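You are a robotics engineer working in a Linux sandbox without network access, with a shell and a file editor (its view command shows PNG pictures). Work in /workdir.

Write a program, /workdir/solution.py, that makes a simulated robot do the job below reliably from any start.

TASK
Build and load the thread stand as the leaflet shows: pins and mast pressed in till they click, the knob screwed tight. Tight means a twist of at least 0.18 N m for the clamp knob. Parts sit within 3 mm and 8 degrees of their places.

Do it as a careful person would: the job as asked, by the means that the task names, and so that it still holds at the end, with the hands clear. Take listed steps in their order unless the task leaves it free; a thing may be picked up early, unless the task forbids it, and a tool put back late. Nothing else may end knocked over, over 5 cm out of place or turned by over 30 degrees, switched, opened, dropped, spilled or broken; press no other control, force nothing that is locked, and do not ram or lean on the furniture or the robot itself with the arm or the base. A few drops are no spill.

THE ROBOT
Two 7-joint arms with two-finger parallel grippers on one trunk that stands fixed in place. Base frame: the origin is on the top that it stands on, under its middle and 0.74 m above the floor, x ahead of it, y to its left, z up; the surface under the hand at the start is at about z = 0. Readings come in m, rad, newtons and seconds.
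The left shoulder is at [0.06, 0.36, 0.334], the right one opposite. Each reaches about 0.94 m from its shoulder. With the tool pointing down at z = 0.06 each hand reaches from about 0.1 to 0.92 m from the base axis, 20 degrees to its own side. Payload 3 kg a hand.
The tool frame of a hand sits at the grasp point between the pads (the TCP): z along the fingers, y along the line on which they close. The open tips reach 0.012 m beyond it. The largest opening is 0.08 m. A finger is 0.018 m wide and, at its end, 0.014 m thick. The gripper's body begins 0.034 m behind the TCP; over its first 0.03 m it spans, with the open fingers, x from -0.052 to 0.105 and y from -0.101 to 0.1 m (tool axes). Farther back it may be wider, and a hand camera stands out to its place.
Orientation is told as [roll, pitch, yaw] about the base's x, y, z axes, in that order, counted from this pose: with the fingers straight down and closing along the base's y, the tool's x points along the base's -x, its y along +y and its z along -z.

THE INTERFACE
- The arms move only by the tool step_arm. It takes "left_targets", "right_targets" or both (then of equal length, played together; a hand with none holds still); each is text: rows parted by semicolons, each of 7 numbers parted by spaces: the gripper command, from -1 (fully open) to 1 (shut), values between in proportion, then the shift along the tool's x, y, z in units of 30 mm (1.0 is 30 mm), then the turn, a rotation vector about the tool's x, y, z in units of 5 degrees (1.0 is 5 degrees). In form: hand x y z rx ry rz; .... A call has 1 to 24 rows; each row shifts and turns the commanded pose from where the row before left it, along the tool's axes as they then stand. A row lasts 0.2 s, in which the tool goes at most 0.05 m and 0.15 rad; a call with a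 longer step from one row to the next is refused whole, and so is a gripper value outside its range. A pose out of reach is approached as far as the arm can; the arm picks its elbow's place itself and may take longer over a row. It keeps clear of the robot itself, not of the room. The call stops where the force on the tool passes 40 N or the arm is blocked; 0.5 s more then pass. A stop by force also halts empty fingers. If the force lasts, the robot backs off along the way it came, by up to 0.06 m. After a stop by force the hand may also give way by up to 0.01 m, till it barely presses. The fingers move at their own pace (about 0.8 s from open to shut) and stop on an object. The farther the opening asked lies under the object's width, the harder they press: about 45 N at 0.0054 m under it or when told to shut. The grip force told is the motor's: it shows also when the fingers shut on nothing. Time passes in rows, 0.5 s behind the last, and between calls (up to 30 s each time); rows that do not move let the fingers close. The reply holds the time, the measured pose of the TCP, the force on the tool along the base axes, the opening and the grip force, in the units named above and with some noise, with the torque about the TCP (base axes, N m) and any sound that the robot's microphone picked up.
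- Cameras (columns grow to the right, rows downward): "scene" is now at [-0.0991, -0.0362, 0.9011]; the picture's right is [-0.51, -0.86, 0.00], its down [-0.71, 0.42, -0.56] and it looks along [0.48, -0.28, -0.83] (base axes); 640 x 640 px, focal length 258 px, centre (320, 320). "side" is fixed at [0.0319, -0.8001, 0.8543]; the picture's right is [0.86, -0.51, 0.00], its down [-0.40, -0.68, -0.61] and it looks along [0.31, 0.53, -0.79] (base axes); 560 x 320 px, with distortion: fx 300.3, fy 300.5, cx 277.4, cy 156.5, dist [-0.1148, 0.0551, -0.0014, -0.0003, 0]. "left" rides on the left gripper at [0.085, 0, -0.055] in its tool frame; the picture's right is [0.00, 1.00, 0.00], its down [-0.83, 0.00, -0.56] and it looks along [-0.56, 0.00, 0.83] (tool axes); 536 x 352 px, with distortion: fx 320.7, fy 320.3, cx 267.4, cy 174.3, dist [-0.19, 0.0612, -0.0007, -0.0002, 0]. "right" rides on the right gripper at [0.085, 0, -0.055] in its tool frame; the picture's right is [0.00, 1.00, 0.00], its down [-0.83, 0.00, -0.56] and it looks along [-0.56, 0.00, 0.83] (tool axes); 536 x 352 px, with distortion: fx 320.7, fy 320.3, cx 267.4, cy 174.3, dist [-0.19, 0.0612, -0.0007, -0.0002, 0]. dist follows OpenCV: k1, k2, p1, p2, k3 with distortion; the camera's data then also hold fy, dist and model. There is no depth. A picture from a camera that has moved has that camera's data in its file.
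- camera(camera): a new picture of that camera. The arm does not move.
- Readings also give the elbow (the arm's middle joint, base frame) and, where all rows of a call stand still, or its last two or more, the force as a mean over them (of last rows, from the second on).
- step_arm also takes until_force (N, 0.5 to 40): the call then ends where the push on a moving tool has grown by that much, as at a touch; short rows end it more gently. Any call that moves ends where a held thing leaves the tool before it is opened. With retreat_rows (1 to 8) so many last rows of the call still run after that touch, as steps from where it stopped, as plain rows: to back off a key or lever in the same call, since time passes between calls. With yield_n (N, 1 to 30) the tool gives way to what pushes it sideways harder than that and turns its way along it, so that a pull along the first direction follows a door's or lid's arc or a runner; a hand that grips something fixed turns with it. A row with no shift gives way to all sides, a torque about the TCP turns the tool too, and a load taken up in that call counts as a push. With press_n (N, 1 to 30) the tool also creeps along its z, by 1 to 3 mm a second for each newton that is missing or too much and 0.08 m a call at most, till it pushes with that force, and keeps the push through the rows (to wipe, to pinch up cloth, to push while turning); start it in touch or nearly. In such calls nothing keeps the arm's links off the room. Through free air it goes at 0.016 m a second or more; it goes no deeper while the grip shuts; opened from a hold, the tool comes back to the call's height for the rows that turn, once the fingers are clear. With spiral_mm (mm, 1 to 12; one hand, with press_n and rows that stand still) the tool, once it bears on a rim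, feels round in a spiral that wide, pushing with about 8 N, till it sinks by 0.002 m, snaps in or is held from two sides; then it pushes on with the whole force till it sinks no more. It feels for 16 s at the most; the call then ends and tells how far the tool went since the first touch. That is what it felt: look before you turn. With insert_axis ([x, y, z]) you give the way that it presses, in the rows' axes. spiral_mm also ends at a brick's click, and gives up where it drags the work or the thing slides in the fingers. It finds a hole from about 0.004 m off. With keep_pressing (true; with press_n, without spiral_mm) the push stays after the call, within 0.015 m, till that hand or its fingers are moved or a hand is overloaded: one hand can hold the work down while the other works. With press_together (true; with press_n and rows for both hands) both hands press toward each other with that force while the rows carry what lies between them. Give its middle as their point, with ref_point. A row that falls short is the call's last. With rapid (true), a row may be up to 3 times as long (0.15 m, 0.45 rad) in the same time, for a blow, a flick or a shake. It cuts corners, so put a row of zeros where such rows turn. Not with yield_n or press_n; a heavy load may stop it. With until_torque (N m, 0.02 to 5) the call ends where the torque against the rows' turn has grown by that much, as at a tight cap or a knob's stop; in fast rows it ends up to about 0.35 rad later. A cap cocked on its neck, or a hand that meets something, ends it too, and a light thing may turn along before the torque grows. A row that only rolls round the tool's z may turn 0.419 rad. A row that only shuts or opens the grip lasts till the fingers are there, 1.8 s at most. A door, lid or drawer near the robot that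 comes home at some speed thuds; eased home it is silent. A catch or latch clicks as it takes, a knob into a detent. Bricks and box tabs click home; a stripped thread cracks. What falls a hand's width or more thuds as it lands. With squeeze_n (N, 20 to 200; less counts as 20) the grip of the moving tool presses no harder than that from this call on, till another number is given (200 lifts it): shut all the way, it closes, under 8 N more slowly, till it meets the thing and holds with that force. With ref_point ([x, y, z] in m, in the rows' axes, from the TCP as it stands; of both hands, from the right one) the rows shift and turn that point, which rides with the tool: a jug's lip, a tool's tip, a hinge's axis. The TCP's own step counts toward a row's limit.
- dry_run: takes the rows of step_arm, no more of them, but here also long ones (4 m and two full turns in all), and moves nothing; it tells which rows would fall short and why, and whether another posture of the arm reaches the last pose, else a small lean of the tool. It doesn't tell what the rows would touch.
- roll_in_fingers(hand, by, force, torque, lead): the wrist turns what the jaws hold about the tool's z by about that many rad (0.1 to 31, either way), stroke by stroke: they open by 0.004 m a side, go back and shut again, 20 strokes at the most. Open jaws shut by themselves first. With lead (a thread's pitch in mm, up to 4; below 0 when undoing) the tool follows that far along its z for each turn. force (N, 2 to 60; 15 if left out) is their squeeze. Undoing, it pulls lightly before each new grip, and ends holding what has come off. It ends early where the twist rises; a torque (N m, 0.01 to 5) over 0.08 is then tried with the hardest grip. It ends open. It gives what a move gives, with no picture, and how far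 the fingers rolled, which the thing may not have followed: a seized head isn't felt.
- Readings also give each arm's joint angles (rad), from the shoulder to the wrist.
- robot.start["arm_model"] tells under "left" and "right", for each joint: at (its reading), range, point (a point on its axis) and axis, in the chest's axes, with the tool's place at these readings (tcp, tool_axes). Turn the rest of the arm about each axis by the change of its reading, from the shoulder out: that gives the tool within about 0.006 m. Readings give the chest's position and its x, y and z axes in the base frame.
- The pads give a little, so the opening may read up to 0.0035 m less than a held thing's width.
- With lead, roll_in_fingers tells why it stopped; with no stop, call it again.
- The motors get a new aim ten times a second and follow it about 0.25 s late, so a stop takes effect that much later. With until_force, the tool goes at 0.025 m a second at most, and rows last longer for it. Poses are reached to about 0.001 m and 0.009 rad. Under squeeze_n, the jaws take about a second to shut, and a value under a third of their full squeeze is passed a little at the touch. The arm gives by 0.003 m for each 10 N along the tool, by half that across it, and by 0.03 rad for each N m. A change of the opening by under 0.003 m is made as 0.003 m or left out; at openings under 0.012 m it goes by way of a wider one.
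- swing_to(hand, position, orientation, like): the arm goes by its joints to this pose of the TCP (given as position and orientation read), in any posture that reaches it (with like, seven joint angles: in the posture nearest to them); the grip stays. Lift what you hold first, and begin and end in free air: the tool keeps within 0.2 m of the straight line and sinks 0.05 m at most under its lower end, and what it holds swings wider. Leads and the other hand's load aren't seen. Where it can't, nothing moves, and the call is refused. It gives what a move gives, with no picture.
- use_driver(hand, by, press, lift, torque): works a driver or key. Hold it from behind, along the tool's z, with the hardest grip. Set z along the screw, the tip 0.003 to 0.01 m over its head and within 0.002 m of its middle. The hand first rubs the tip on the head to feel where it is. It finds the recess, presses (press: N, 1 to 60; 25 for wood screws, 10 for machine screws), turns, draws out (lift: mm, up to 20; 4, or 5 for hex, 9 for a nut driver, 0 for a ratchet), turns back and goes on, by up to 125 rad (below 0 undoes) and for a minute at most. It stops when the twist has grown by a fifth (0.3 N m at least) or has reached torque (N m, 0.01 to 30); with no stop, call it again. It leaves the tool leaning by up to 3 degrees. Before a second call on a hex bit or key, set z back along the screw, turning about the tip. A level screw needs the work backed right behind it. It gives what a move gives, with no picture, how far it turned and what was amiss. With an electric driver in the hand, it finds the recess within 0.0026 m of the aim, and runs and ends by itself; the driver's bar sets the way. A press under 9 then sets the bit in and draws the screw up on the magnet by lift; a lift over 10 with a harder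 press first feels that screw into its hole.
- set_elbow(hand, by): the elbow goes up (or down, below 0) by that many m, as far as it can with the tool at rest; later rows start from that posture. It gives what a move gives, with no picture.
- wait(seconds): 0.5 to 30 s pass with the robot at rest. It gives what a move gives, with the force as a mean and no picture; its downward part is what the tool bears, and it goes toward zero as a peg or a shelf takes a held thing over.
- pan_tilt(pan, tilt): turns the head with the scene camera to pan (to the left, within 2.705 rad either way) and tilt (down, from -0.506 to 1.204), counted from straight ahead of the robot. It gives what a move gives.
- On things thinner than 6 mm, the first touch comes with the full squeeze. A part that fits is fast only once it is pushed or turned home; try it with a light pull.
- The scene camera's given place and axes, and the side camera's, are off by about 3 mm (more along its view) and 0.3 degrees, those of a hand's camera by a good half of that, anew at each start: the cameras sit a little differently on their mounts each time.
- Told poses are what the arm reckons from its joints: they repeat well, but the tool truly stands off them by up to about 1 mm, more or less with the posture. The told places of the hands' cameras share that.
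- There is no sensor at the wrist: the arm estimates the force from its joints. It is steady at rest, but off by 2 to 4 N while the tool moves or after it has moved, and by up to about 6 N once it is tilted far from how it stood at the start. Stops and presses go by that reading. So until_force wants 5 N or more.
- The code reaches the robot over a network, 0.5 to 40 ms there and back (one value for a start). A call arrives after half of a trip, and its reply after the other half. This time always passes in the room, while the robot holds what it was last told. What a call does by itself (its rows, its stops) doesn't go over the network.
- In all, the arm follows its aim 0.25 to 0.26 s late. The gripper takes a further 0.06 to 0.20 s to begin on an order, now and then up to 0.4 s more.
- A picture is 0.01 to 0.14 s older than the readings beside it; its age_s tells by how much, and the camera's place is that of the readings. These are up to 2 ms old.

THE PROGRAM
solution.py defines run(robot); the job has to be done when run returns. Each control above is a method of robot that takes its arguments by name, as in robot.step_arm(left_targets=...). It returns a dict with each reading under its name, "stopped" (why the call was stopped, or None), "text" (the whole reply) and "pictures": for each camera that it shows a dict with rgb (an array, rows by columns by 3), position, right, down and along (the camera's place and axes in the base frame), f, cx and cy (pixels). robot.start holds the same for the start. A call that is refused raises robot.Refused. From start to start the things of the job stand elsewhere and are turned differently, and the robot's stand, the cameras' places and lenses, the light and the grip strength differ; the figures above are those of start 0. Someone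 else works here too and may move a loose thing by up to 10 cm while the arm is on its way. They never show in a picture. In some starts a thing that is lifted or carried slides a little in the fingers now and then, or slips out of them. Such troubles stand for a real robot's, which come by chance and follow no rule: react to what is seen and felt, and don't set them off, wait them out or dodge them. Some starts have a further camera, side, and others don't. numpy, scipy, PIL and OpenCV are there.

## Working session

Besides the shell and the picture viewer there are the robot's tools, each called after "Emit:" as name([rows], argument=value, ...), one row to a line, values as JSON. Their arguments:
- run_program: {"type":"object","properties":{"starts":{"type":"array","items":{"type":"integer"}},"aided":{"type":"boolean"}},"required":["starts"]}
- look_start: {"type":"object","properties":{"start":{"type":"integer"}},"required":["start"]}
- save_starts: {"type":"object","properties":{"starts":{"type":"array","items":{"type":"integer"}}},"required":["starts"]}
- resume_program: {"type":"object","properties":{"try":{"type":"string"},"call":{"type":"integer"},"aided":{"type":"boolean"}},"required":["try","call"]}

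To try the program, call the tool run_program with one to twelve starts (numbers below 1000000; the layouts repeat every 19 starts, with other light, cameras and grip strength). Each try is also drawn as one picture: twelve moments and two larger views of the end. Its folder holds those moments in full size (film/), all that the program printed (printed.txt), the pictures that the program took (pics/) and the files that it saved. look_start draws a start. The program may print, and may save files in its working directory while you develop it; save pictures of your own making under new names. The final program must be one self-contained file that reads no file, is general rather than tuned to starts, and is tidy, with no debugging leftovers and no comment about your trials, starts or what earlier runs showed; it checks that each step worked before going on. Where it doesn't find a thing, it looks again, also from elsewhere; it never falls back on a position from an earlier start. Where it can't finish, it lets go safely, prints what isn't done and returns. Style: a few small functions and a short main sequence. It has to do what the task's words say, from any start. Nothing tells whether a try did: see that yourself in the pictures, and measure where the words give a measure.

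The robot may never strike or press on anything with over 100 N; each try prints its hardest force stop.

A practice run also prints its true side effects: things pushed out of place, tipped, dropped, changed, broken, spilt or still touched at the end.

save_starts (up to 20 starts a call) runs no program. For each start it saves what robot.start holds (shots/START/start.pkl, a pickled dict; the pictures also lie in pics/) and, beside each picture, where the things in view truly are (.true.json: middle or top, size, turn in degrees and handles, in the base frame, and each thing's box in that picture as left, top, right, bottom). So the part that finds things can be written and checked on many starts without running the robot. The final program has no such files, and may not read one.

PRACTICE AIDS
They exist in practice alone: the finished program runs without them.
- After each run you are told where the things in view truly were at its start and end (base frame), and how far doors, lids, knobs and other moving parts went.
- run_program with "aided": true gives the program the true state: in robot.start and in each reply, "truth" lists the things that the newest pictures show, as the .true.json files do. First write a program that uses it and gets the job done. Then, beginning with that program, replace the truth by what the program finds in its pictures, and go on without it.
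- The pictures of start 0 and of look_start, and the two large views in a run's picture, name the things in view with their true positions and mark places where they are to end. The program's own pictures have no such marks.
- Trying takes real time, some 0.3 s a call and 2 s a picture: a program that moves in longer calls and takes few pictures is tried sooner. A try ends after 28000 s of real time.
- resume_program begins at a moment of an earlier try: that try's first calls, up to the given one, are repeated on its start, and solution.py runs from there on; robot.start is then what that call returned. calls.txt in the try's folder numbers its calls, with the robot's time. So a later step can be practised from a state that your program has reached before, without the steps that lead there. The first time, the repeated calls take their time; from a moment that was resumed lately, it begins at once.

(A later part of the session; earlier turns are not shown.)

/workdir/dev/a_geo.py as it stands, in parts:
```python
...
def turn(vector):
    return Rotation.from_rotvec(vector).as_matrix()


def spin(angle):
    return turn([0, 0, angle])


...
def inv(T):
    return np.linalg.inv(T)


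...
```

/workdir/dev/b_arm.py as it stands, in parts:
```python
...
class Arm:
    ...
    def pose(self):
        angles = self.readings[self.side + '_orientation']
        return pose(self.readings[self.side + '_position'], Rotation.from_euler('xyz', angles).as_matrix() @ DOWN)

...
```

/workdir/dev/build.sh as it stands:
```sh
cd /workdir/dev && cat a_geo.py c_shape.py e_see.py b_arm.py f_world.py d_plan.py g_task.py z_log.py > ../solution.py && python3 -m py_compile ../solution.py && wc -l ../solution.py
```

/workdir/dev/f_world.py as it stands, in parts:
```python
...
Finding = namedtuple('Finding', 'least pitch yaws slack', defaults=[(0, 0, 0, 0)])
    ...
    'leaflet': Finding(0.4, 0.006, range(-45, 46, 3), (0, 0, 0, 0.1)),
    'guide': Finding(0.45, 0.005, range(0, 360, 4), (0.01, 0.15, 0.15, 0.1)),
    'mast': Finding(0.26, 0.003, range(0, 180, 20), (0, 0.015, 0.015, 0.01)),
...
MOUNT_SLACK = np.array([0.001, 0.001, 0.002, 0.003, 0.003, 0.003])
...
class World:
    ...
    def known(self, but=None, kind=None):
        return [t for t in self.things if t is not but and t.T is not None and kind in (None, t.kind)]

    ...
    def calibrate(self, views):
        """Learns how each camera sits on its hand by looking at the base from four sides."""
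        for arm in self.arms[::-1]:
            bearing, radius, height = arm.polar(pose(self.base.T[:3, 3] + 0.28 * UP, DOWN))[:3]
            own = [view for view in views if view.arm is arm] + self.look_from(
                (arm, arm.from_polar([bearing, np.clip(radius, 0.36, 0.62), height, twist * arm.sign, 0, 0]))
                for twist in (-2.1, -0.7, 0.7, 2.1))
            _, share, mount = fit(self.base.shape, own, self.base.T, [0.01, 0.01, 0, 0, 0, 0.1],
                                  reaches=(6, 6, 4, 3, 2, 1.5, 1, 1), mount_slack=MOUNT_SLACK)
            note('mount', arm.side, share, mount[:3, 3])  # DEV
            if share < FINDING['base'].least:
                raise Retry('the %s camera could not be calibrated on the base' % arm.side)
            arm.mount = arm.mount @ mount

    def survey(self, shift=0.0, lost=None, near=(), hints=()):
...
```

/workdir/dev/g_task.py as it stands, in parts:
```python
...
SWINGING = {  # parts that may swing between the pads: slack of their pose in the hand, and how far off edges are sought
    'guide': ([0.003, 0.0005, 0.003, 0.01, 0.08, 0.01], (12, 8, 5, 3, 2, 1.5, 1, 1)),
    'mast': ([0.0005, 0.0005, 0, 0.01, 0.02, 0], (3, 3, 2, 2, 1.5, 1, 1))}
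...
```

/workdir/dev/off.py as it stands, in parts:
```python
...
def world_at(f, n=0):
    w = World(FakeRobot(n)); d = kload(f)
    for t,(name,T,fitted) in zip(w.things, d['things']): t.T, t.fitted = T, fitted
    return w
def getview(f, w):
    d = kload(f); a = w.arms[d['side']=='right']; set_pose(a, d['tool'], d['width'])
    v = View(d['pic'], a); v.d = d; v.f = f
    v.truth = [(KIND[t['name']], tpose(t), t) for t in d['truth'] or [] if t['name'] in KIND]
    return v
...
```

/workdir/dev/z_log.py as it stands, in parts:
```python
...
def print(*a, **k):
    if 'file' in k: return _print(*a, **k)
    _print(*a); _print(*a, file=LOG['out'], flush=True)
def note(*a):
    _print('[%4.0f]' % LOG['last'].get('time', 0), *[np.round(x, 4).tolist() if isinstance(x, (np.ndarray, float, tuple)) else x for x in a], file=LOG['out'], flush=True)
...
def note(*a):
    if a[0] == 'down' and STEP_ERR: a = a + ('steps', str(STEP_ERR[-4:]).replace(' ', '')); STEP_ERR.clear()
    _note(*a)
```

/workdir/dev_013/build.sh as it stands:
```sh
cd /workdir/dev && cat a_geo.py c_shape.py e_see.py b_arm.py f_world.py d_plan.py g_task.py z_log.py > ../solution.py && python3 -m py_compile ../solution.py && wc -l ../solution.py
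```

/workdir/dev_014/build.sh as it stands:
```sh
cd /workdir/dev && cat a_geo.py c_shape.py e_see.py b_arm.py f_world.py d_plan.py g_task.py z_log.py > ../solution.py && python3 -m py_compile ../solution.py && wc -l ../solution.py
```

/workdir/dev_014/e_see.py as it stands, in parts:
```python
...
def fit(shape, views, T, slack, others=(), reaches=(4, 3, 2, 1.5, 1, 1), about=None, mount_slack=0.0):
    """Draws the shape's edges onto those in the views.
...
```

```bash
cd /workdir; sleep 20; cat v/sur_a.txt; cat > dev/t12.py <<'E'
exec(open('/workdir/dev/off.py').read())
ims=[]
for f in ['014_start132/k065','014_start121/k043','014_start128/k055','014_start114/k045','014_start122/k070','014_start123/k043']:
    f='/workdir/runs/'+f+'.pkl'; w=world_at(f); v=getview(f,w); v.arm.mount=v.d['mount']
    m=w.known(kind='mast')[0]; slack,reaches=SWINGING['mast']; out=[]
    for d in (0,-0.008,0.008,-0.016,0.016):
        A=v.arm.pose; T0=A@pose(R=turn([0,d,0]))@inv(A)@m.T
        T,s,_=fit(m.shape,[v],T0,slack,reaches=reaches,about=A)
        out.append('%s %.2f'%(((T-m.T)[:3,3]@A[:3,:3]*1000).round(1)[:2].tolist(),s))
    print(f[-14:],out)
E
python3 dev/t12.py
```

```text
start114 86s base 0.59/0.41 0.3,0 | base 0.66 0.3,-1 | tray 0.52/0.52 0.6,-0.3 | tray 0.50/0.40 1.1,-2.5 | leafle 0.66/0.33 2.5,-1 | rack 0.47/0.14 -0.1,-0.8 | red co 0.61/0.12 -0.3,-0.2 | blue c 0.55/0.14 -0.3,-0.4 | cream  0.54/0.18 -0.5,0 | holder 0.65/0.64 0.1,-0.3 | holder 0.64/0.62 0.1,-0.7 | holder 0.62/0.11 -0.3,-0.4 | guide 0.62/0.53 -0.8,-1.2,-2.7 | mast 0.40 -0.2,-0.9 | knob 0.52/0.26 0.1,-0.6 | pin 0.39/0.39 -0.2,-0.7 | pin 0.39/0.38 -0.1,-0.6 | pin 0.38 -0.3,-0.7 [[0.7, 0.8, 0.5], [-1.4, -0.1, 1.1]]
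start121 97s base 0.61/0.42 0.2,-1.8 | base 0.72 0.9,-1.2 | tray 0.61/0.61 1.2,-0.5 | tray 0.61/0.61 0.9,-1 | leafle 0.64/0.24 2.6,3.6 | rack 0.52/0.19 0.2,-1 | red co 0.67/0.15 0.2,-1 | blue c 0.63/0.24 0.1,-1.1 | cream  0.59/0.17 -0,-1.1 | holder 0.68/0.68 -0.5,-1.4 | holder 0.68/0.67 0.1,-1.3 | holder 0.67/0.14 0.3,-1.2 | guide 0.72/0.53 0.3,-1.1,-0.6 | mast 0.48 0.4,-1 | knob 0.65/0.31 0.1,-1.1 | pin 0.43/0.42 0.3,-1.3 | pin 0.42/0.38 0.3,-1.4 | pin 0.38 0.3,-1.2 [[-0.7, 2.1, 3.1], [0.6, -0.0, 0.8]]
start122 91s base 0.52/0.35 1,0.2 | base 0.69 -0.2,0.8 | tray 0.60/0.58 0.9,2.6 | tray 0.58/0.53 0.7,3.2 | leafle 0.64/0.54 3.1,2.6 | rack 0.54/0.18 0.1,1.3 | red co 0.66/0.11 0.1,1.1 | blue c 0.66/0.13 0.1,1.1 | cream  0.57/0.15 0.2,1.1 | holder 0.69/0.67 0.2,1.3 | holder 0.67/0.65 0.1,1.1 | holder 0.65/0.16 0.2,0.8 | guide 0.68/0.52 0.3,0.8,-0.3 | mast 0.46 0.1,1.5 | knob 0.60/0.30 -0.2,1.5 | pin 0.41/0.37 0,0.8 | pin 0.37/0.32 -0.1,1 | pin 0.32 0.2,0.7 [[0.5, 0.8, -1.3], [0.5, -0.0, 6.5]]
start117 109s base 0.56/0.39 -1.3,-3.3 | base 0.70 0.5,-1.1 | tray 0.56/0.55 1.6,0 | tray 0.50/0.47 1.8,-1.2 | leafle 0.67/0.33 3.2,-1.1 | rack 0.53/0.15 0.7,-0.6 | red co 0.60/0.12 1.2,-0.9 | blue c 0.58/0.15 1.5,-1 | cream  0.57/0.17 0.7,-1.2 | holder 0.67/0.66 1.5,-1.1 | holder 0.66/0.63 1,-1.4 | holder 0.63/0.17 0.6,-1.1 | guide 0.66/0.47 0,-0.8,-0.3 | mast 0.35 1,-0.3 | knob 0.60/0.26 0.2,-0.9 | pin 0.40/0.36 1,-0.8 | pin 0.36/0.36 0.8,-0.5 | pin 0.36 0.8,-0.7 [[0.4, 1.6, -1.1], [-0.7, 2.3, 1.1]]
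rt132/k065.pkl ['[1.1, -0.4] 0.63', '[1.0, -0.4] 0.63', '[1.2, -0.4] 0.63', '[0.9, -0.4] 0.63', '[5.1, -0.5] 0.66']
rt121/k043.pkl ['[0.0, -1.4] 0.51', '[-0.0, -1.3] 0.51', '[0.2, -1.4] 0.50', '[-0.1, -1.3] 0.51', '[0.1, -1.3] 0.51']
rt128/k055.pkl ['[-0.6, -0.2] 0.53', '[-0.8, -0.2] 0.41', '[-0.5, -0.2] 0.52', '[-6.2, -0.3] 0.40', '[4.6, -1.1] 0.48']
rt114/k045.pkl ['[0.5, -0.2] 0.45', '[0.4, -0.2] 0.47', '[0.5, -0.2] 0.45', '[0.2, -0.1] 0.46', '[0.6, -0.3] 0.45']
rt122/k070.pkl ['[-1.0, -0.8] 0.52', '[-1.1, -0.8] 0.52', '[-1.0, -0.8] 0.52', '[-1.1, -0.7] 0.53', '[-1.0, -0.7] 0.52']
rt123/k043.pkl ['[1.2, -0.9] 0.45', '[1.1, -0.9] 0.45', '[1.2, -0.9] 0.45', '[1.1, -0.8] 0.43', '[3.1, -0.7] 0.47']
```

```bash
cd /workdir; python3 - <<'E'
s=open('dev/f_world.py').read()
old=s[s.index("            _, share, mount = fit(self.base.shape"):s.index("            note('mount'")]
s=s.replace(old,'''            fits = [fit(self.base.shape, own, self.base.T @ pose(R=spin(yaw)), [0.01, 0.01, 0, 0, 0, 0.1],
                        reaches=(6, 6, 4, 3, 2, 1.5, 1, 1), mount_slack=MOUNT_SLACK) for yaw in (0, np.pi)]
            T, share, mount = max(fits, key=lambda f: f[1])
''')
s=s.replace("note('mount', arm.side, share, mount[:3, 3])","note('mount', arm.side, [round(f[1], 2) for f in fits], mount[:3, 3])")
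s=s.replace("            arm.mount = arm.mount @ mount\n","            self.base.T, arm.mount = T, arm.mount @ mount\n")
s=s.replace("'guide': Finding(0.45","'guide': Finding(0.55")
open('dev/f_world.py','w').write(s)
E
sh dev/build.sh; python3 dev/t_sur.py runs/014_start127 | cut -c1-200
```

```text
1167 ../solution.py
start127 81s base 0.39/0.30 0.2,-1.7 | base 0.65 -0.2,-1.5 | tray 0.55/0.52 1.5,-0.8 | tray 0.52/0.47 1.7,-0.8 | leafle 0.71/0.22 2.3,-3.1 | rack 0.53/0.16 -0,-0.3 | red co 0.63/0.11 0.1,-1.6 | blue c
```

Emit:
run_program(starts=[133,136,140,141,142,146,147,138,150,137], aided=true)

```text
start 133: the program ran to its end; ended at 736 s after 405 calls; force stops 0; side effects: none; picture: runs/016_start133/film.png
truly, at the start (base frame, m): thread stand base middle [0.258, -0.24, 0.019], turned -93.0 degrees; cone holder middle [0.235, -0.014, 0.019], turned -90.0 degrees; red thread cone middle [0.325, 0.074, 0.052], turned -90.0 degrees; cone holder middle [0.387, -0.01, 0.019], turned 121.0 degrees; cream thread cone middle [0.415, 0.074, 0.052], turned -90.0 degrees; cone holder middle [0.399, -0.179, 0.015], turned -148.0 degrees; blue thread cone middle [0.235, 0.074, 0.052], turned -90.0 degrees; thread guide middle [0.205, -0.55, 0.019], turned 179.0 degrees; spool pin middle [0.23, -0.455, 0.05], turned -90.0 degrees; spool pin middle [0.29, -0.455, 0.05], turned -90.0 degrees; spool pin middle [0.35, -0.455, 0.05], turned -90.0 degrees; guide mast middle [0.42, -0.455, 0.115], turned -90.0 degrees; clamp knob middle [0.43, -0.545, 0.013], turned -90.0 degrees; thread stand leaflet middle [0.579, -0.26, 0.133], turned -90.0 degrees; pin tray middle [0.325, -0.5, 0.013], turned -90.0 degrees; cone tray middle [0.325,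 0.03, 0.006], turned -90.0 degrees
truly, at the end (base frame, m): thread stand base middle [0.259, -0.24, 0.019], turned -93.0 degrees; cone holder middle [0.239, -0.24, 0.039], turned 161.0 degrees; red thread cone middle [0.244, -0.155, 0.077], turned -63.0 degrees; cone holder middle [0.234, -0.325, 0.039], turned -124.0 degrees; cream thread cone middle [0.24, -0.239, 0.077], turned -123.0 degrees; cone holder middle [0.244, -0.155, 0.039], turned -166.0 degrees; blue thread cone middle [0.233, -0.326, 0.077], turned 147.0 degrees; thread guide middle [0.272, -0.241, 0.218], turned -93.0 degrees; spool pin middle [0.239, -0.24, 0.058], turned 1.0 degrees; spool pin middle [0.244, -0.154, 0.058], turned -22.0 degrees; spool pin middle [0.234, -0.324, 0.058], turned 28.0 degrees; guide mast middle [0.302, -0.243, 0.123], turned -93.0 degrees; clamp knob middle [0.302, -0.243, 0.233], turned -26.0 degrees; teal towel middle [0.293, -0.763, 0.02], its own corners [[0.214, -0.78, 0.003], [0.319, -0.687, 0.004], [0.429, -0.787, 0.003], [0.23, -0.862, 0.005]], 31% lying open
pin: the left arm finds no free way
The thread stand is built and loaded.
fitted 12 real 1503 pics 54

start 136: the program ran to its end; ended at 808 s after 415 calls; force stops 0; side effects: none; picture: runs/016_start136/film.png
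truly, at the start (base frame, m): thread stand base middle [0.228, -0.142, 0.019], turned 71.0 degrees; cone holder middle [0.235, 0.086, 0.019], turned -90.0 degrees; red thread cone middle [0.325, 0.174, 0.052], turned -90.0 degrees; cone holder middle [0.403, 0.088, 0.019], turned 15.0 degrees; cream thread cone middle [0.415, 0.174, 0.052], turned -90.0 degrees; cone holder middle [0.41, -0.044, 0.015], turned 20.0 degrees; blue thread cone middle [0.235, 0.174, 0.052], turned -90.0 degrees; thread guide middle [0.266, -0.476, 0.017], turned -29.0 degrees; spool pin middle [0.23, -0.355, 0.05], turned -90.0 degrees; spool pin middle [0.29, -0.355, 0.05], turned -90.0 degrees; spool pin middle [0.35, -0.355, 0.05], turned -90.0 degrees; guide mast middle [0.42, -0.355, 0.115], turned -90.0 degrees; clamp knob middle [0.43, -0.445, 0.013], turned -90.0 degrees; thread stand leaflet middle [0.588, -0.204, 0.133], turned -90.0 degrees; cone tray middle [0.325, 0.13, 0.006], turned -90.0 degrees; pin tray middle [0.325, -0.4, 0.013], turned -90.0 degrees
truly, at the end (base frame, m): thread stand base middle [0.224, -0.143, 0.019], turned 73.0 degrees; cone holder middle [0.267, -0.067, 0.039], turned -92.0 degrees; red thread cone middle [0.218, -0.229, 0.077], turned -167.0 degrees; cone holder middle [0.243, -0.148, 0.039], turned -3.0 degrees; cream thread cone middle [0.242, -0.147, 0.077], turned -122.0 degrees; cone holder middle [0.218, -0.23, 0.039], turned 21.0 degrees; blue thread cone middle [0.267, -0.068, 0.077], turned -112.0 degrees; thread guide middle [0.211, -0.139, 0.218], turned 73.0 degrees; spool pin middle [0.218, -0.23, 0.058], turned -40.0 degrees; spool pin middle [0.267, -0.067, 0.058], turned 13.0 degrees; spool pin middle [0.243, -0.148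, 0.058], turned 18.0 degrees; guide mast middle [0.182, -0.13, 0.123], turned -106.0 degrees; clamp knob middle [0.182, -0.13, 0.233], turned -16.0 degrees; teal towel middle [0.293, -0.663, 0.02], its own corners [[0.214, -0.68, 0.003], [0.319, -0.587, 0.004], [0.429, -0.687, 0.003], [0.23, -0.762, 0.005]], 31% lying open
The thread stand is built and loaded.
fitted 12 real 1700 pics 54

start 140: the program ran to its end; ended at 797 s after 414 calls; force stops 1, the hardest at 40 N; side effects: none; picture: runs/016_start140/film.png
truly, at the start (base frame, m): thread stand base middle [0.251, 0.06, 0.019], turned -102.0 degrees; cone holder middle [0.235, 0.286, 0.019], turned -90.0 degrees; red thread cone middle [0.259, 0.378, 0.052], turned -89.0 degrees; cone holder middle [0.307, 0.297, 0.019], turned -90.0 degrees; cream thread cone middle [0.415, 0.374, 0.052], turned -90.0 degrees; cone holder middle [0.416, 0.143, 0.015], turned -135.0 degrees; blue thread cone middle [0.409, 0.289, 0.052], turned -91.0 degrees; thread guide middle [0.274, -0.248, 0.017], turned -19.0 degrees; spool pin middle [0.23, -0.155, 0.05], turned -90.0 degrees; spool pin middle [0.29, -0.155, 0.05], turned -90.0 degrees; spool pin middle [0.35, -0.155, 0.05], turned -90.0 degrees; guide mast middle [0.42, -0.155, 0.115], turned -90.0 degrees; clamp knob middle [0.43, -0.245, 0.013], turned -90.0 degrees; thread stand leaflet middle [0.589, 0.029, 0.133], turned -91.0 degrees; cone tray middle [0.325, 0.33, 0.006], turned -90.0 degrees; pin tray middle [0.325, -0.2, 0.013], turned -90.0 degrees
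truly, at the end (base frame, m): thread stand base middle [0.251, 0.06, 0.019], turned -103.0 degrees; cone holder middle [0.213, -0.019, 0.039], turned -102.0 degrees; red thread cone middle [0.249, 0.147, 0.077], turned -161.0 degrees; cone holder middle [0.231, 0.065, 0.039], turned 34.0 degrees; cream thread cone middle [0.23, 0.064, 0.077], turned -144.0 degrees; cone holder middle [0.25, 0.147, 0.039], turned -146.0 degrees; blue thread cone middle [0.213, -0.019, 0.077], turned -91.0 degrees; thread guide middle [0.264, 0.057, 0.218], turned -103.0 degrees; spool pin middle [0.231, 0.064, 0.058], turned -71.0 degrees; spool pin middle [0.25, 0.147, 0.058], turned -28.0 degrees; spool pin middle [0.213, -0.019, 0.058], turned -86.0 degrees; guide mast middle [0.293, 0.051, 0.123], turned -103.0 degrees; clamp knob middle [0.293, 0.051, 0.233], turned 4.0 degrees
blue cone: it slipped out of the fingers
The thread stand is built and loaded.
fitted 12 real 1504 pics 60

start 141: the program ran to its end; ended at 900 s after 478 calls; force stops 0; side effects: none; picture: runs/016_start141/film.png
truly, at the start (base frame, m): thread stand base middle [0.229, 0.004, 0.019], turned -147.0 degrees; cone holder middle [0.221, 0.249, 0.019], turned 6.0 degrees; red thread cone middle [0.325, 0.324, 0.052], turned -90.0 degrees; cone holder middle [0.325, 0.236, 0.019], turned -90.0 degrees; cream thread cone middle [0.415, 0.324, 0.052], turned -90.0 degrees; cone holder middle [0.429, 0.103, 0.015], turned -112.0 degrees; blue thread cone middle [0.235, 0.324, 0.052], turned -90.0 degrees; thread guide middle [0.226, -0.298, 0.016], turned 12.0 degrees; spool pin middle [0.23, -0.205, 0.05], turned -90.0 degrees; spool pin middle [0.29, -0.205, 0.05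], turned -90.0 degrees; spool pin middle [0.35, -0.205, 0.05], turned -90.0 degrees; guide mast middle [0.42, -0.205, 0.115], turned -90.0 degrees; clamp knob middle [0.43, -0.295, 0.013], turned -90.0 degrees; thread stand leaflet middle [0.582, -0.002, 0.133], turned -90.0 degrees; cone tray middle [0.325, 0.28, 0.006], turned -90.0 degrees
truly, at the end (base frame, m): thread stand base middle [0.23, 0.003, 0.019], turned -147.0 degrees; cone holder middle [0.148, -0.026, 0.039], turned 53.0 degrees; red thread cone middle [0.29, 0.066, 0.077], turned -117.0 degrees; cone holder middle [0.219, 0.02, 0.039], turned -87.0 degrees; cream thread cone middle [0.218, 0.02, 0.077], turned -162.0 degrees; cone holder middle [0.29, 0.065, 0.039], turned 178.0 degrees; blue thread cone middle [0.147, -0.025, 0.077], turned 153.0 degrees; thread guide middle [0.237, -0.008, 0.218], turned -148.0 degrees; spool pin middle [0.29, 0.066, 0.058], turned -70.0 degrees; spool pin middle [0.219, 0.02, 0.058], turned -72.0 degrees; spool pin middle [0.148, -0.026, 0.058], turned -55.0 degrees; guide mast middle [0.253, -0.033, 0.123], turned -148.0 degrees; clamp knob middle [0.253, -0.033, 0.233], turned -109.0 degrees
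blue cone: the right arm finds no free way
knob: the fingers missed it
The thread stand is built and loaded.
fitted 12 real 1710 pics 70

start 142: the program ran to its end; ended at 1022 s after 417 calls; force stops 0; side effects: none; picture: runs/016_start142/film.png
truly, at the start (base frame, m): thread stand base middle [0.25, -0.172, 0.019], turned 172.0 degrees; cone holder middle [0.235, -0.014, 0.019], turned -90.0 degrees; red thread cone middle [0.325, 0.074, 0.052], turned -90.0 degrees; cone holder middle [0.325, -0.014, 0.019], turned -90.0 degrees; cream thread cone middle [0.415, 0.074, 0.052], turned -90.0 degrees; cone holder middle [0.415, -0.014, 0.019], turned -90.0 degrees; blue thread cone middle [0.214, 0.08, 0.052], turned 35.0 degrees; thread guide middle [0.205, -0.58, 0.02], turned -13.0 degrees; spool pin middle [0.235, -0.476, 0.05], turned -97.0 degrees; spool pin middle [0.294, -0.484, 0.05], turned -97.0 degrees; spool pin middle [0.354, -0.491, 0.05], turned -97.0 degrees; guide mast middle [0.423, -0.5, 0.115], turned -97.0 degrees; clamp knob middle [0.422, -0.591, 0.013], turned -97.0 degrees; thread stand leaflet middle [0.603, -0.314, 0.133], turned -91.0 degrees; pin tray middle [0.324, -0.533, 0.013], turned -97.0 degrees; cone tray middle [0.325, 0.03, 0.006], turned -90.0 degrees
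truly, at the end (base frame, m): thread stand base middle [0.25, -0.172, 0.019], turned 172.0 degrees; cone holder middle [0.169, -0.141, 0.039], turned 3.0 degrees; red thread cone middle [0.338, -0.163, 0.077], turned -143.0 degrees; cone holder middle [0.337, -0.164, 0.039], turned -71.0 degrees; cream thread cone middle [0.253, -0.151, 0.077], turned -143.0 degrees; cone holder middle [0.253, -0.152, 0.039], turned -81.0 degrees; blue thread cone middle [0.169, -0.14, 0.077], turned -2.0 degrees; thread guide middle [0.249, -0.186, 0.218], turned 171.0 degrees; spool pin middle [0.253, -0.153, 0.058], turned 35.0 degrees; spool pin middle [0.337, -0.165, 0.058], turned 4.0 degrees; spool pin middle [0.169, -0.141, 0.058], turned 116.0 degrees; guide mast middle [0.244, -0.216, 0.123], turned 173.0 degrees; clamp knob middle [0.244, -0.216, 0.233], turned -21.0 degrees; teal towel middle [0.293, -0.763, 0.02], its own corners [[0.214, -0.78, 0.003], [0.319, -0.687, 0.004], [0.429, -0.787, 0.003], [0.23, -0.862, 0.005]], 31% lying open
The thread stand is built and loaded.
fitted 12 real 1849 pics 54

start 146: the program ran to its end; ended at 1154 s after 547 calls; force stops 0; side effects: none; picture: runs/016_start146/film.png
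truly, at the start (base frame, m): thread stand base middle [0.214, 0.084, 0.019], turned -21.0 degrees; cone holder middle [0.235, 0.286, 0.019], turned -90.0 degrees; red thread cone middle [0.325, 0.374, 0.052], turned -90.0 degrees; cone holder middle [0.325, 0.286, 0.019], turned -90.0 degrees; cream thread cone middle [0.415, 0.374, 0.052], turned -90.0 degrees; cone holder middle [0.42, 0.116, 0.015], turned -158.0 degrees; blue thread cone middle [0.238, 0.393, 0.052], turned -48.0 degrees; thread guide middle [0.231, -0.229, 0.017], turned -11.0 degrees; spool pin middle [0.239, -0.141, 0.05], turned -93.0 degrees; spool pin middle [0.299, -0.145, 0.05], turned -93.0 degrees; spool pin middle [0.359, -0.148, 0.05], turned -93.0 degrees; guide mast middle [0.429, -0.152, 0.115], turned -93.0 degrees; clamp knob middle [0.433, -0.242, 0.013], turned -93.0 degrees; thread stand leaflet middle [0.595, 0.065, 0.133], turned -90.0 degrees; cone tray middle [0.325, 0.33, 0.006], turned -90.0 degrees; yellow t-shirt middle [0.509, 0.59, 0.002], its own corners (two of the hem, then the upper outer ends) [[0.326, 0.725, 0.002], [0.327, 0.456, 0.005], [0.596, 0.381, 0.003], [0.596, 0.799, 0.003]], the middle of its top edge [0.67, 0.59, 0.002], 100% lying open
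truly, at the end (base frame, m): thread stand base middle [0.214, 0.084, 0.019], turned -22.0 degrees; cone holder middle [0.285, 0.035, 0.039], turned -131.0 degrees; red thread cone middle [0.129, 0.098, 0.077], turned -172.0 degrees; cone holder middle [0.208, 0.066, 0.039], turned -66.0 degrees; cream thread cone middle [0.207, 0.065, 0.077], turned 158.0 degrees; cone holder middle [0.128, 0.097, 0.039], turned 103.0 degrees; blue thread cone middle [0.286, 0.035, 0.077], turned -130.0 degrees; thread guide middle [0.219, 0.097, 0.218], turned -21.0 degrees; spool pin middle [0.207, 0.066, 0.058], turned -65.0 degrees; spool pin middle [0.128, 0.097, 0.058], turned -65.0 degrees; spool pin middle [0.286, 0.035, 0.058], turned -80.0 degrees; guide mast middle [0.23, 0.124, 0.123], turned -21.0 degrees; clamp knob middle [0.23, 0.124, 0.233], turned -1.0 degrees
cream cone: it does not go in
mast: it slipped out of the fingers
The thread stand is built and loaded.
fitted 12 real 2301 pics 79

start 147: the program ran to its end; ended at 900 s after 496 calls; force stops 0; side effects: none; picture: runs/016_start147/film.png
truly, at the start (base frame, m): thread stand base middle [0.23, -0.129, 0.019], turned 118.0 degrees; cone holder middle [0.233, 0.087, 0.019], turned -90.0 degrees; red thread cone middle [0.323, 0.175, 0.052], turned -90.0 degrees; cone holder middle [0.323, 0.087, 0.019], turned -90.0 degrees; cream thread cone middle [0.413, 0.176, 0.052], turned -90.0 degrees; cone holder middle [0.416, 0.078, 0.019], turned 11.0 degrees; blue thread cone middle [0.233, 0.175, 0.052], turned -90.0 degrees; thread guide middle [0.302, -0.475, 0.016], turned -44.0 degrees; spool pin middle [0.23, -0.355, 0.05], turned -90.0 degrees; spool pin middle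 [0.29, -0.355, 0.05], turned -90.0 degrees; spool pin middle [0.35, -0.355, 0.05], turned -90.0 degrees; guide mast middle [0.42, -0.355, 0.115], turned -90.0 degrees; clamp knob middle [0.43, -0.445, 0.013], turned -90.0 degrees; thread stand leaflet middle [0.591, -0.153, 0.133], turned -87.0 degrees; pin tray middle [0.325, -0.4, 0.013], turned -90.0 degrees; teal towel middle [0.293, -0.663, 0.02], its own corners [[0.214, -0.68, 0.003], [0.319, -0.587, 0.004], [0.429, -0.687, 0.003], [0.23, -0.762, 0.005]], 31% lying open
truly, at the end (base frame, m): thread stand base middle [0.23, -0.129, 0.019], turned 118.0 degrees; cone holder middle [0.288, -0.195, 0.039], turned -62.0 degrees; red thread cone middle [0.289, -0.195, 0.077], turned 180.0 degrees; cone holder middle [0.248, -0.12, 0.039], turned -31.0 degrees; cream thread cone middle [0.247, -0.119, 0.077], turned -122.0 degrees; cone holder middle [0.207, -0.045, 0.039], turned -4.0 degrees; blue thread cone middle [0.207, -0.046, 0.077], turned -106.0 degrees; thread guide middle [0.218, -0.135, 0.218], turned 119.0 degrees; spool pin middle [0.247, -0.119, 0.058], turned -48.0 degrees; spool pin middle [0.206, -0.044, 0.058], turned 28.0 degrees; spool pin middle [0.287, -0.194, 0.058], turned 13.0 degrees; guide mast middle [0.191, -0.149, 0.123], turned -61.0 degrees; clamp knob middle [0.191, -0.149, 0.233], turned 13.0 degrees; teal towel middle [0.293, -0.663, 0.02], its own corners [[0.214, -0.68, 0.003], [0.319, -0.587, 0.004], [0.429, -0.687, 0.003], [0.23, -0.762, 0.005]], 31% lying open
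pin: the left arm finds no free way
red cone: it slipped out of the fingers
The thread stand is built and loaded.
fitted 12 real 1579 pics 69

start 138: the program ran to its end; ended at 836 s after 424 calls; force stops 0; side effects: none; picture: runs/016_start138/film.png
truly, at the start (base frame, m): thread stand base middle [0.262, 0.005, 0.019], turned -92.0 degrees; cone holder middle [0.235, 0.236, 0.019], turned -90.0 degrees; red thread cone middle [0.325, 0.324, 0.052], turned -90.0 degrees; cone holder middle [0.325, 0.236, 0.019], turned -90.0 degrees; cream thread cone middle [0.415, 0.324, 0.052], turned -90.0 degrees; cone holder middle [0.395, 0.073, 0.015], turned 130.0 degrees; blue thread cone middle [0.235, 0.324, 0.052], turned -90.0 degrees; thread guide middle [0.303, -0.351, 0.013], turned 6.0 degrees; spool pin middle [0.23, -0.205, 0.05], turned -90.0 degrees; spool pin middle [0.29, -0.205, 0.05], turned -90.0 degrees; spool pin middle [0.35, -0.205, 0.05], turned -90.0 degrees; guide mast middle [0.42, -0.205, 0.115], turned -90.0 degrees; clamp knob middle [0.43, -0.295, 0.013], turned -90.0 degrees; thread stand leaflet middle [0.591, -0.055, 0.133], turned -90.0 degrees; cone tray middle [0.325, 0.28, 0.006], turned -90.0 degrees; pin tray middle [0.325, -0.25, 0.013], turned -90.0 degrees
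truly, at the end (base frame, m): thread stand base middle [0.262, 0.005, 0.019], turned -92.0 degrees; cone holder middle [0.239, -0.08, 0.039], turned 162.0 degrees; red thread cone middle [0.244, 0.091, 0.077], turned -107.0 degrees; cone holder middle [0.242, 0.006, 0.039], turned -76.0 degrees; cream thread cone middle [0.243, 0.007, 0.077], turned -151.0 degrees; cone holder middle [0.245, 0.091, 0.039], turned 145.0 degrees; blue thread cone middle [0.239, -0.081, 0.077], turned -62.0 degrees; thread guide middle [0.275, 0.005, 0.218], turned -93.0 degrees; spool pin middle [0.245, 0.09, 0.058], turned -62.0 degrees; spool pin middle [0.242, 0.005, 0.058], turned -62.0 degrees; spool pin middle [0.239, -0.079, 0.058], turned -90.0 degrees; guide mast middle [0.305, 0.003, 0.123], turned -92.0 degrees; clamp knob middle [0.305, 0.003, 0.233], turned -12.0 degrees
holder: it is no longer where it was
The thread stand is built and loaded.
fitted 12 real 1569 pics 61

start 150: the program ran to its end; ended at 737 s after 367 calls; force stops 0; side effects: none; picture: runs/016_start150/film.png
truly, at the start (base frame, m): thread stand base middle [0.282, 0.08, 0.019], turned 40.0 degrees; cone holder middle [0.229, 0.296, 0.019], turned 4.0 degrees; red thread cone middle [0.325, 0.374, 0.052], turned -90.0 degrees; cone holder middle [0.325, 0.286, 0.019], turned -90.0 degrees; cream thread cone middle [0.415, 0.374, 0.052], turned -90.0 degrees; cone holder middle [0.415, 0.286, 0.019], turned -90.0 degrees; blue thread cone middle [0.235, 0.374, 0.052], turned -90.0 degrees; thread guide middle [0.226, -0.258, 0.018], turned 151.0 degrees; spool pin middle [0.23, -0.155, 0.05], turned -90.0 degrees; spool pin middle [0.29, -0.155, 0.05], turned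 -90.0 degrees; spool pin middle [0.35, -0.155, 0.05], turned -90.0 degrees; guide mast middle [0.42, -0.155, 0.115], turned -90.0 degrees; clamp knob middle [0.43, -0.245, 0.013], turned -90.0 degrees; thread stand leaflet middle [0.581, 0.036, 0.133], turned -90.0 degrees; cone tray middle [0.325, 0.33, 0.006], turned -90.0 degrees; pin tray middle [0.325, -0.2, 0.013], turned -90.0 degrees
truly, at the end (base frame, m): thread stand base middle [0.282, 0.08, 0.019], turned 40.0 degrees; cone holder middle [0.36, 0.119, 0.039], turned -18.0 degrees; red thread cone middle [0.23, 0.009, 0.077], turned 160.0 degrees; cone holder middle [0.294, 0.065, 0.039], turned -80.0 degrees; cream thread cone middle [0.295, 0.066, 0.077], turned -140.0 degrees; cone holder middle [0.229, 0.01, 0.039], turned -169.0 degrees; blue thread cone middle [0.36, 0.118, 0.077], turned -50.0 degrees; thread guide middle [0.273, 0.09, 0.218], turned 39.0 degrees; spool pin middle [0.229, 0.01, 0.058], turned -65.0 degrees; spool pin middle [0.294, 0.065, 0.058], turned -50.0 degrees; spool pin middle [0.359, 0.12, 0.058], turned -63.0 degrees; guide mast middle [0.254, 0.113, 0.123], turned -140.0 degrees; clamp knob middle [0.254, 0.113, 0.233], turned 15.0 degrees
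The thread stand is built and loaded.
fitted 12 real 1446 pics 50

start 137: the program ran to its end; ended at 1355 s after 715 calls; force stops 4, the hardest at 83 N; side effects: none; picture: runs/016_start137/film.png
truly, at the start (base frame, m): thread stand base middle [0.327, -0.268, 0.019], turned -12.0 degrees; cone holder middle [0.235, -0.014, 0.019], turned -90.0 degrees; red thread cone middle [0.325, 0.074, 0.052], turned -90.0 degrees; cone holder middle [0.325, -0.014, 0.019], turned -90.0 degrees; cream thread cone middle [0.415, 0.074, 0.052], turned -90.0 degrees; cone holder middle [0.415, -0.014, 0.019], turned -90.0 degrees; blue thread cone middle [0.235, 0.074, 0.052], turned -90.0 degrees; thread guide middle [0.198, -0.56, 0.018], turned -16.0 degrees; spool pin middle [0.242, -0.463, 0.05], turned -87.0 degrees; spool pin middle [0.302, -0.46, 0.05], turned -87.0 degrees; spool pin middle [0.362, -0.456, 0.05], turned -87.0 degrees; guide mast middle [0.431, -0.453, 0.115], turned -87.0 degrees; clamp knob middle [0.446, -0.542, 0.013], turned -87.0 degrees; thread stand leaflet middle [0.595, -0.235, 0.133], turned -90.0 degrees; pin tray middle [0.339, -0.503, 0.013], turned -87.0 degrees; cone tray middle [0.325, 0.03, 0.006], turned -90.0 degrees
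truly, at the end (base frame, m): thread stand base middle [0.327, -0.268, 0.019], turned -12.0 degrees; cone holder middle [0.323, -0.287, 0.039], turned -177.0 degrees; red thread cone middle [0.325, 0.074, 0.052], turned -90.0 degrees; cone holder middle [0.406, -0.305, 0.039], turned -90.0 degrees; cream thread cone middle [0.415, 0.074, 0.052], turned -90.0 degrees; cone holder middle [0.24, -0.269, 0.039], turned -86.0 degrees; blue thread cone middle [0.235, 0.074, 0.052], turned -90.0 degrees; thread guide middle [0.247, -0.463, 0.016], turned -20.0 degrees; spool pin middle [0.406, -0.305, 0.058], turned 6.0 degrees; spool pin middle [0.24, -0.269, 0.058], turned -23.0 degrees; spool pin middle [0.323, -0.287, 0.058], turned -100.0 degrees; guide mast middle [0.454, -0.443, 0.115], turned -99.0 degrees; clamp knob middle [0.456, -0.472, 0.013], turned -133.0 degrees; teal towel middle [0.293, -0.763, 0.02], its own corners [[0.214, -0.78, 0.003], [0.319, -0.687, 0.004], [0.429, -0.787, 0.003], [0.23, -0.862, 0.005]], 31% lying open
pin: the right arm did not get there (stopped in row 15 (right hand): the force on the tool passed its limit at 83 N (the readings are from after the stop); the commanded pose is now the measured one)
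pin: the right arm did not get there (stopped in row 13 (right hand): the force on the tool passed its limit at 61 N (the readings are from after the stop); the commanded pose is now the measured one)
pin: the right arm did not get there (stopped in row 15 (right hand): the force on the tool passed its limit at 51 N (the readings are from after the stop); the commanded pose is now the measured one)
pin: the right arm did not get there (stopped in row 9 (right hand): the force on the tool passed its limit at 40 N (the readings are from after the stop); the commanded pose is now the measured one)
holder: the fingers missed it
holder: none is in sight
holder: none is in sight
holder: none is in sight
holder: none is in sight
holder: none is in sight
holder: none is in sight
holder: none is in sight
holder: none is in sight
holder: none is in sight
holder: none is in sight
Not done: holder, red cone, cream cone, blue cone, mast, guide, knob
fitted 5 real 2004 pics 151
```

```bash
cd /workdir
grep -v "see k0.* \(tray\|leaflet\|rack\|cone\|holder\|knob\|guide\|mast\) \| cone 0" runs/016_start137/log.txt | cut -c1-210 | head -70
```

```text
[  34] views 6
[  34]   see k006 base 0.53 ['0.40'] [0.3282, -0.2677, 0.0] yaw -12.2 tilt 0.0 err [1.2, 0.3, 0.0]
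[  73] views 4
[  73] mount right [np.float64(0.7), np.float64(0.43)] [-0.0008, -0.0003, -0.0057]
[ 104] views 4
[ 104] mount left [np.float64(0.69), np.float64(0.46)] [0.0024, -0.001, -0.0017]
[ 104]   see k014 base 0.70  [0.3271, -0.2674, 0.0] yaw -12.0 tilt 0.0 err [0.1, 0.6, 0.0]
[ 104]   see k014 pin 0.40 ['0.40'] [0.3018, -0.4598, 0.0] yaw 0.0 tilt 0.3 err [-0.2, -0.0, -4.0]
[ 104]   see k014 pin 0.40 ['0.35'] [0.3618, -0.4558, 0.0] yaw 0.0 tilt 0.0 err [-0.1, 0.2, -4.0]
[ 104]   see k014 pin 0.35 ['0.22'] [0.242, -0.4624, 0.0] yaw -0.0 tilt 0.2 err [-0.1, 0.6, -4.0]
[ 163] views 6
[ 163]   see k020 base 0.72  [0.327, -0.2674, 0.0] yaw -12.0 tilt 0.0 err [-0.0, 0.6, 0.0]
[ 163]   see k020 pin 0.41  [0.3015, -0.4597, 0.0] yaw 0.0 tilt 0.4 err [-0.6, 0.0, -4.0]
[ 163]   see k020 pin 0.42  [0.3618, -0.4557, 0.0] yaw 0.0 tilt 0.0 err [-0.2, 0.3, -4.0]
[ 163]   see k020 pin 0.37  [0.2421, -0.4622, 0.0] yaw 0.0 tilt 0.5 err [-0.3, 0.8, -4.0]
[ 215] views 6
[ 215]   see k026 base 0.72  [0.3269, -0.2675, 0.0] yaw -11.9 tilt 0.0 err [-0.1, 0.5, -0.0]
[ 215]   see k026 pin 0.36  [0.302, -0.4596, 0.0] yaw -0.0 tilt 0.5 err [-0.1, 0.1, -4.0]
[ 215]   see k026 pin 0.38  [0.362, -0.4555, 0.0] yaw 0.0 tilt 0.2 err [-0.0, 0.3, -4.0]
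[ 215]   see k026 pin 0.34  [0.2422, -0.4626, 0.0] yaw -0.0 tilt 0.5 err [-0.1, 0.3, -4.0]
[ 215] == pin right cost 0.661 fails 0 direct [-0.03, 0.39, 0.08, 0.03, 0.0, 0.6] [0.51, 0.32, 0.09, -0.72, -0.0, 0.6]
pin: the right arm did not get there (stopped in row 15 (right hand): the force on the tool passed its limit at 83 N (the readings are from after the stop); the commanded pose is now the measured one)
[ 239] RETRY
[ 281] views 9
[ 281]   see k035 base 0.74  [0.3269, -0.2675, 0.0] yaw -11.9 tilt 0.0 err [-0.1, 0.5, 0.0]
[ 281]   see k035 pin 0.39  [0.3019, -0.4588, 0.0] yaw 0.0 tilt 0.5 err [-0.4, 1.0, -4.0]
[ 281]   see k035 pin 0.43  [0.2425, -0.4622, 0.0] yaw 0.0 tilt 0.8 err [-0.2, 1.0, -4.0]
[ 281]   see k035 pin 0.39 ['0.05'] [0.3619, -0.4557, 0.0] yaw 0.0 tilt 0.1 err [-0.2, 0.2, -4.0]
[ 281] == pin right cost 0.6723 fails 1 direct [-0.09, 0.41, 0.08, -0.17, 0.0, 0.6] [0.41, 0.32, 0.09, -0.88, 0.0, 0.6]
pin: the right arm did not get there (stopped in row 13 (right hand): the force on the tool passed its limit at 61 N (the readings are from after the stop); the commanded pose is now the measured one)
[ 312] RETRY
[ 353] views 9
[ 353]   see k044 base 0.74  [0.3268, -0.2676, 0.0] yaw -11.9 tilt 0.0 err [-0.2, 0.4, 0.0]
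[ 353]   see k044 pin 0.40  [0.3024, -0.459, 0.0] yaw 0.0 tilt 0.6 err [-0.2, 1.0, -4.0]
[ 353]   see k044 pin 0.39  [0.2423, -0.4628, 0.0] yaw 0.0 tilt 1.2 err [-0.5, 0.7, -4.0]
[ 353]   see k044 pin 0.38 ['0.04'] [0.3616, -0.4556, 0.0] yaw 0.0 tilt 0.7 err [-0.2, -0.1, -4.0]
[ 353] == pin right cost 0.8817 fails 2 direct [0.01, 0.4, 0.08, -0.0, 0.01, 0.75] [0.73, 0.33, 0.09, -0.41, 0.0, 0.75]
pin: the right arm did not get there (stopped in row 15 (right hand): the force on the tool passed its limit at 51 N (the readings are from after the stop); the commanded pose is now the measured one)
[ 383] RETRY
[ 425] views 9
[ 425]   see k053 base 0.75  [0.327, -0.2675, 0.0] yaw -11.9 tilt 0.0 err [-0.0, 0.5, -0.0]
[ 425]   see k053 pin 0.41  [0.3022, -0.4592, 0.0] yaw 0.0 tilt 0.7 err [-0.4, 0.8, -4.0]
[ 425]   see k053 pin 0.42  [0.2426, -0.4629, 0.0] yaw 0.0 tilt 1.2 err [-0.1, 0.7, -4.0]
[ 425]   see k053 pin 0.37 ['0.05'] [0.3614, -0.4555, 0.0] yaw 0.0 tilt 0.6 err [-0.4, 0.1, -4.0]
[ 425] == pin right cost 1.1151 fails 0 direct [-0.42, 0.34, 0.08, -0.88, 0.01, 0.39] [0.5, 0.28, 0.09, -0.71, -0.0, 0.4]
[ 457]   see k054 pin 0.41  [0.3033, -0.4597, 0.0] yaw 0.0 tilt 0.2 err [1.2, 0.4, -4.0]
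[ 468]   see k055 base 0.70  [0.326, -0.2669, 0.0] yaw -11.9 tilt 0.0 err [-1.0, 1.1, -0.0]
[ 473] down [1.4141, -0.0523, 5.8986] steps [[0.6,-0.5,0.9],[-0.1,0.2,-0.3],[-0.4,0.2,0.2],[0.1,-0.6,0.5]]
[ 476] step_arm ['heard: snap', 'stops so far: 3, the hardest at 83 N']
[ 480]   see k056 pin 0.39  [0.2391, -0.2684, 0.012] yaw 63.1 tilt 0.0 err [-0.9, 1.6, -0.0]
[ 480] == pin right cost 0.2992 fails 3 direct [-0.22, 0.35, 0.08, -0.04, 0.01, 0.2] [0.28, 0.31, 0.09, -0.75, 0.0, 0.2]
[ 483]   see k057 pin 0.45  [0.3617, -0.4551, 0.0] yaw -0.0 tilt 1.2 err [0.6, 1.4, -4.0]
[ 493]   see k058 base 0.69  [0.3267, -0.2673, 0.0] yaw -11.8 tilt 0.0 err [-0.3, 0.7, -0.0]
[ 499] down [0.0998, 0.0189, -0.304] steps [[-0.0,-0.4,0.5],[-0.0,-0.5,-0.2],[0.4,0.6,-0.0],[-0.4,-0.3,0.2]]
[ 500] step_arm ['heard: snap', 'stops so far: 3, the hardest at 83 N']
[ 504]   see k059 pin 0.46  [0.3223, -0.2859, 0.012] yaw -11.8 tilt 0.0 err [-0.7, 1.1, -0.0]
[ 504] == pin right cost 0.6464 fails 0 direct [-0.51, 0.32, 0.08, -0.8, -0.0, 0.58] [0.38, 0.43, 0.09, -0.07, 0.0, 0.6]
[ 508]   see k060 pin 0.49  [0.2439, -0.4626, 0.0] yaw 0.0 tilt 1.1 err [1.1, -0.2, -4.0]
pin: the right arm did not get there (stopped in row 9 (right hand): the force on the tool passed its limit at 40 N (the readings are from after the stop); the commanded pose is now the measured one)
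[ 518] RETRY
[ 525] down [-0.6873, 0.0213, 9.7876] steps [[-1.5,-0.2,1.1],[-0.7,0.1,-0.2],[0.0,-0.2,0.4],[0.3,0.9,-0.3]]
[ 589] views 9
[ 589]   see k069 base 0.71  [0.3269, -0.2673, 0.0] yaw -11.9 tilt 0.0 err [-0.1, 0.7, -0.0]
[ 589]   see k069 pin 0.39 ['0.09'] [0.2409, -0.4631, 0.0] yaw 0.0 tilt 2.4 err [1.0, 1.2, -4.0]
[ 589] == pin right cost 0.6957 fails 1 direct [-0.43, 0.31, 0.08, -0.61, 0.0, 0.56] [0.43, 0.41, 0.09, 0.14, 0.0, 0.6]
[ 623]   see k070 pin 0.45  [0.2412, -0.4632, 0.0] yaw -0.0 tilt 1.7 err [1.9, 0.9, -4.0]
[ 634]   see k071 base 0.66  [0.3266, -0.2674, 0.0] yaw -12.0 tilt 0.0 err [-0.4, 0.6, 0.0]
[ 639] down [0.6478, 0.7642, 0.9681] steps [[-1.0,0.1,-1.9],[0.2,-0.6,0.9],[-0.3,0.1,-0.1],[0.0,0.4,0.4]]
[ 641] step_arm ['heard: snap', 'stops so far: 4, the hardest at 83 N']
[ 645]   see k072 pin 0.39  [0.4064, -0.3039, 0.012] yaw 93.0 tilt 0.0 err [-0.6, 1.1, -0.0]
```

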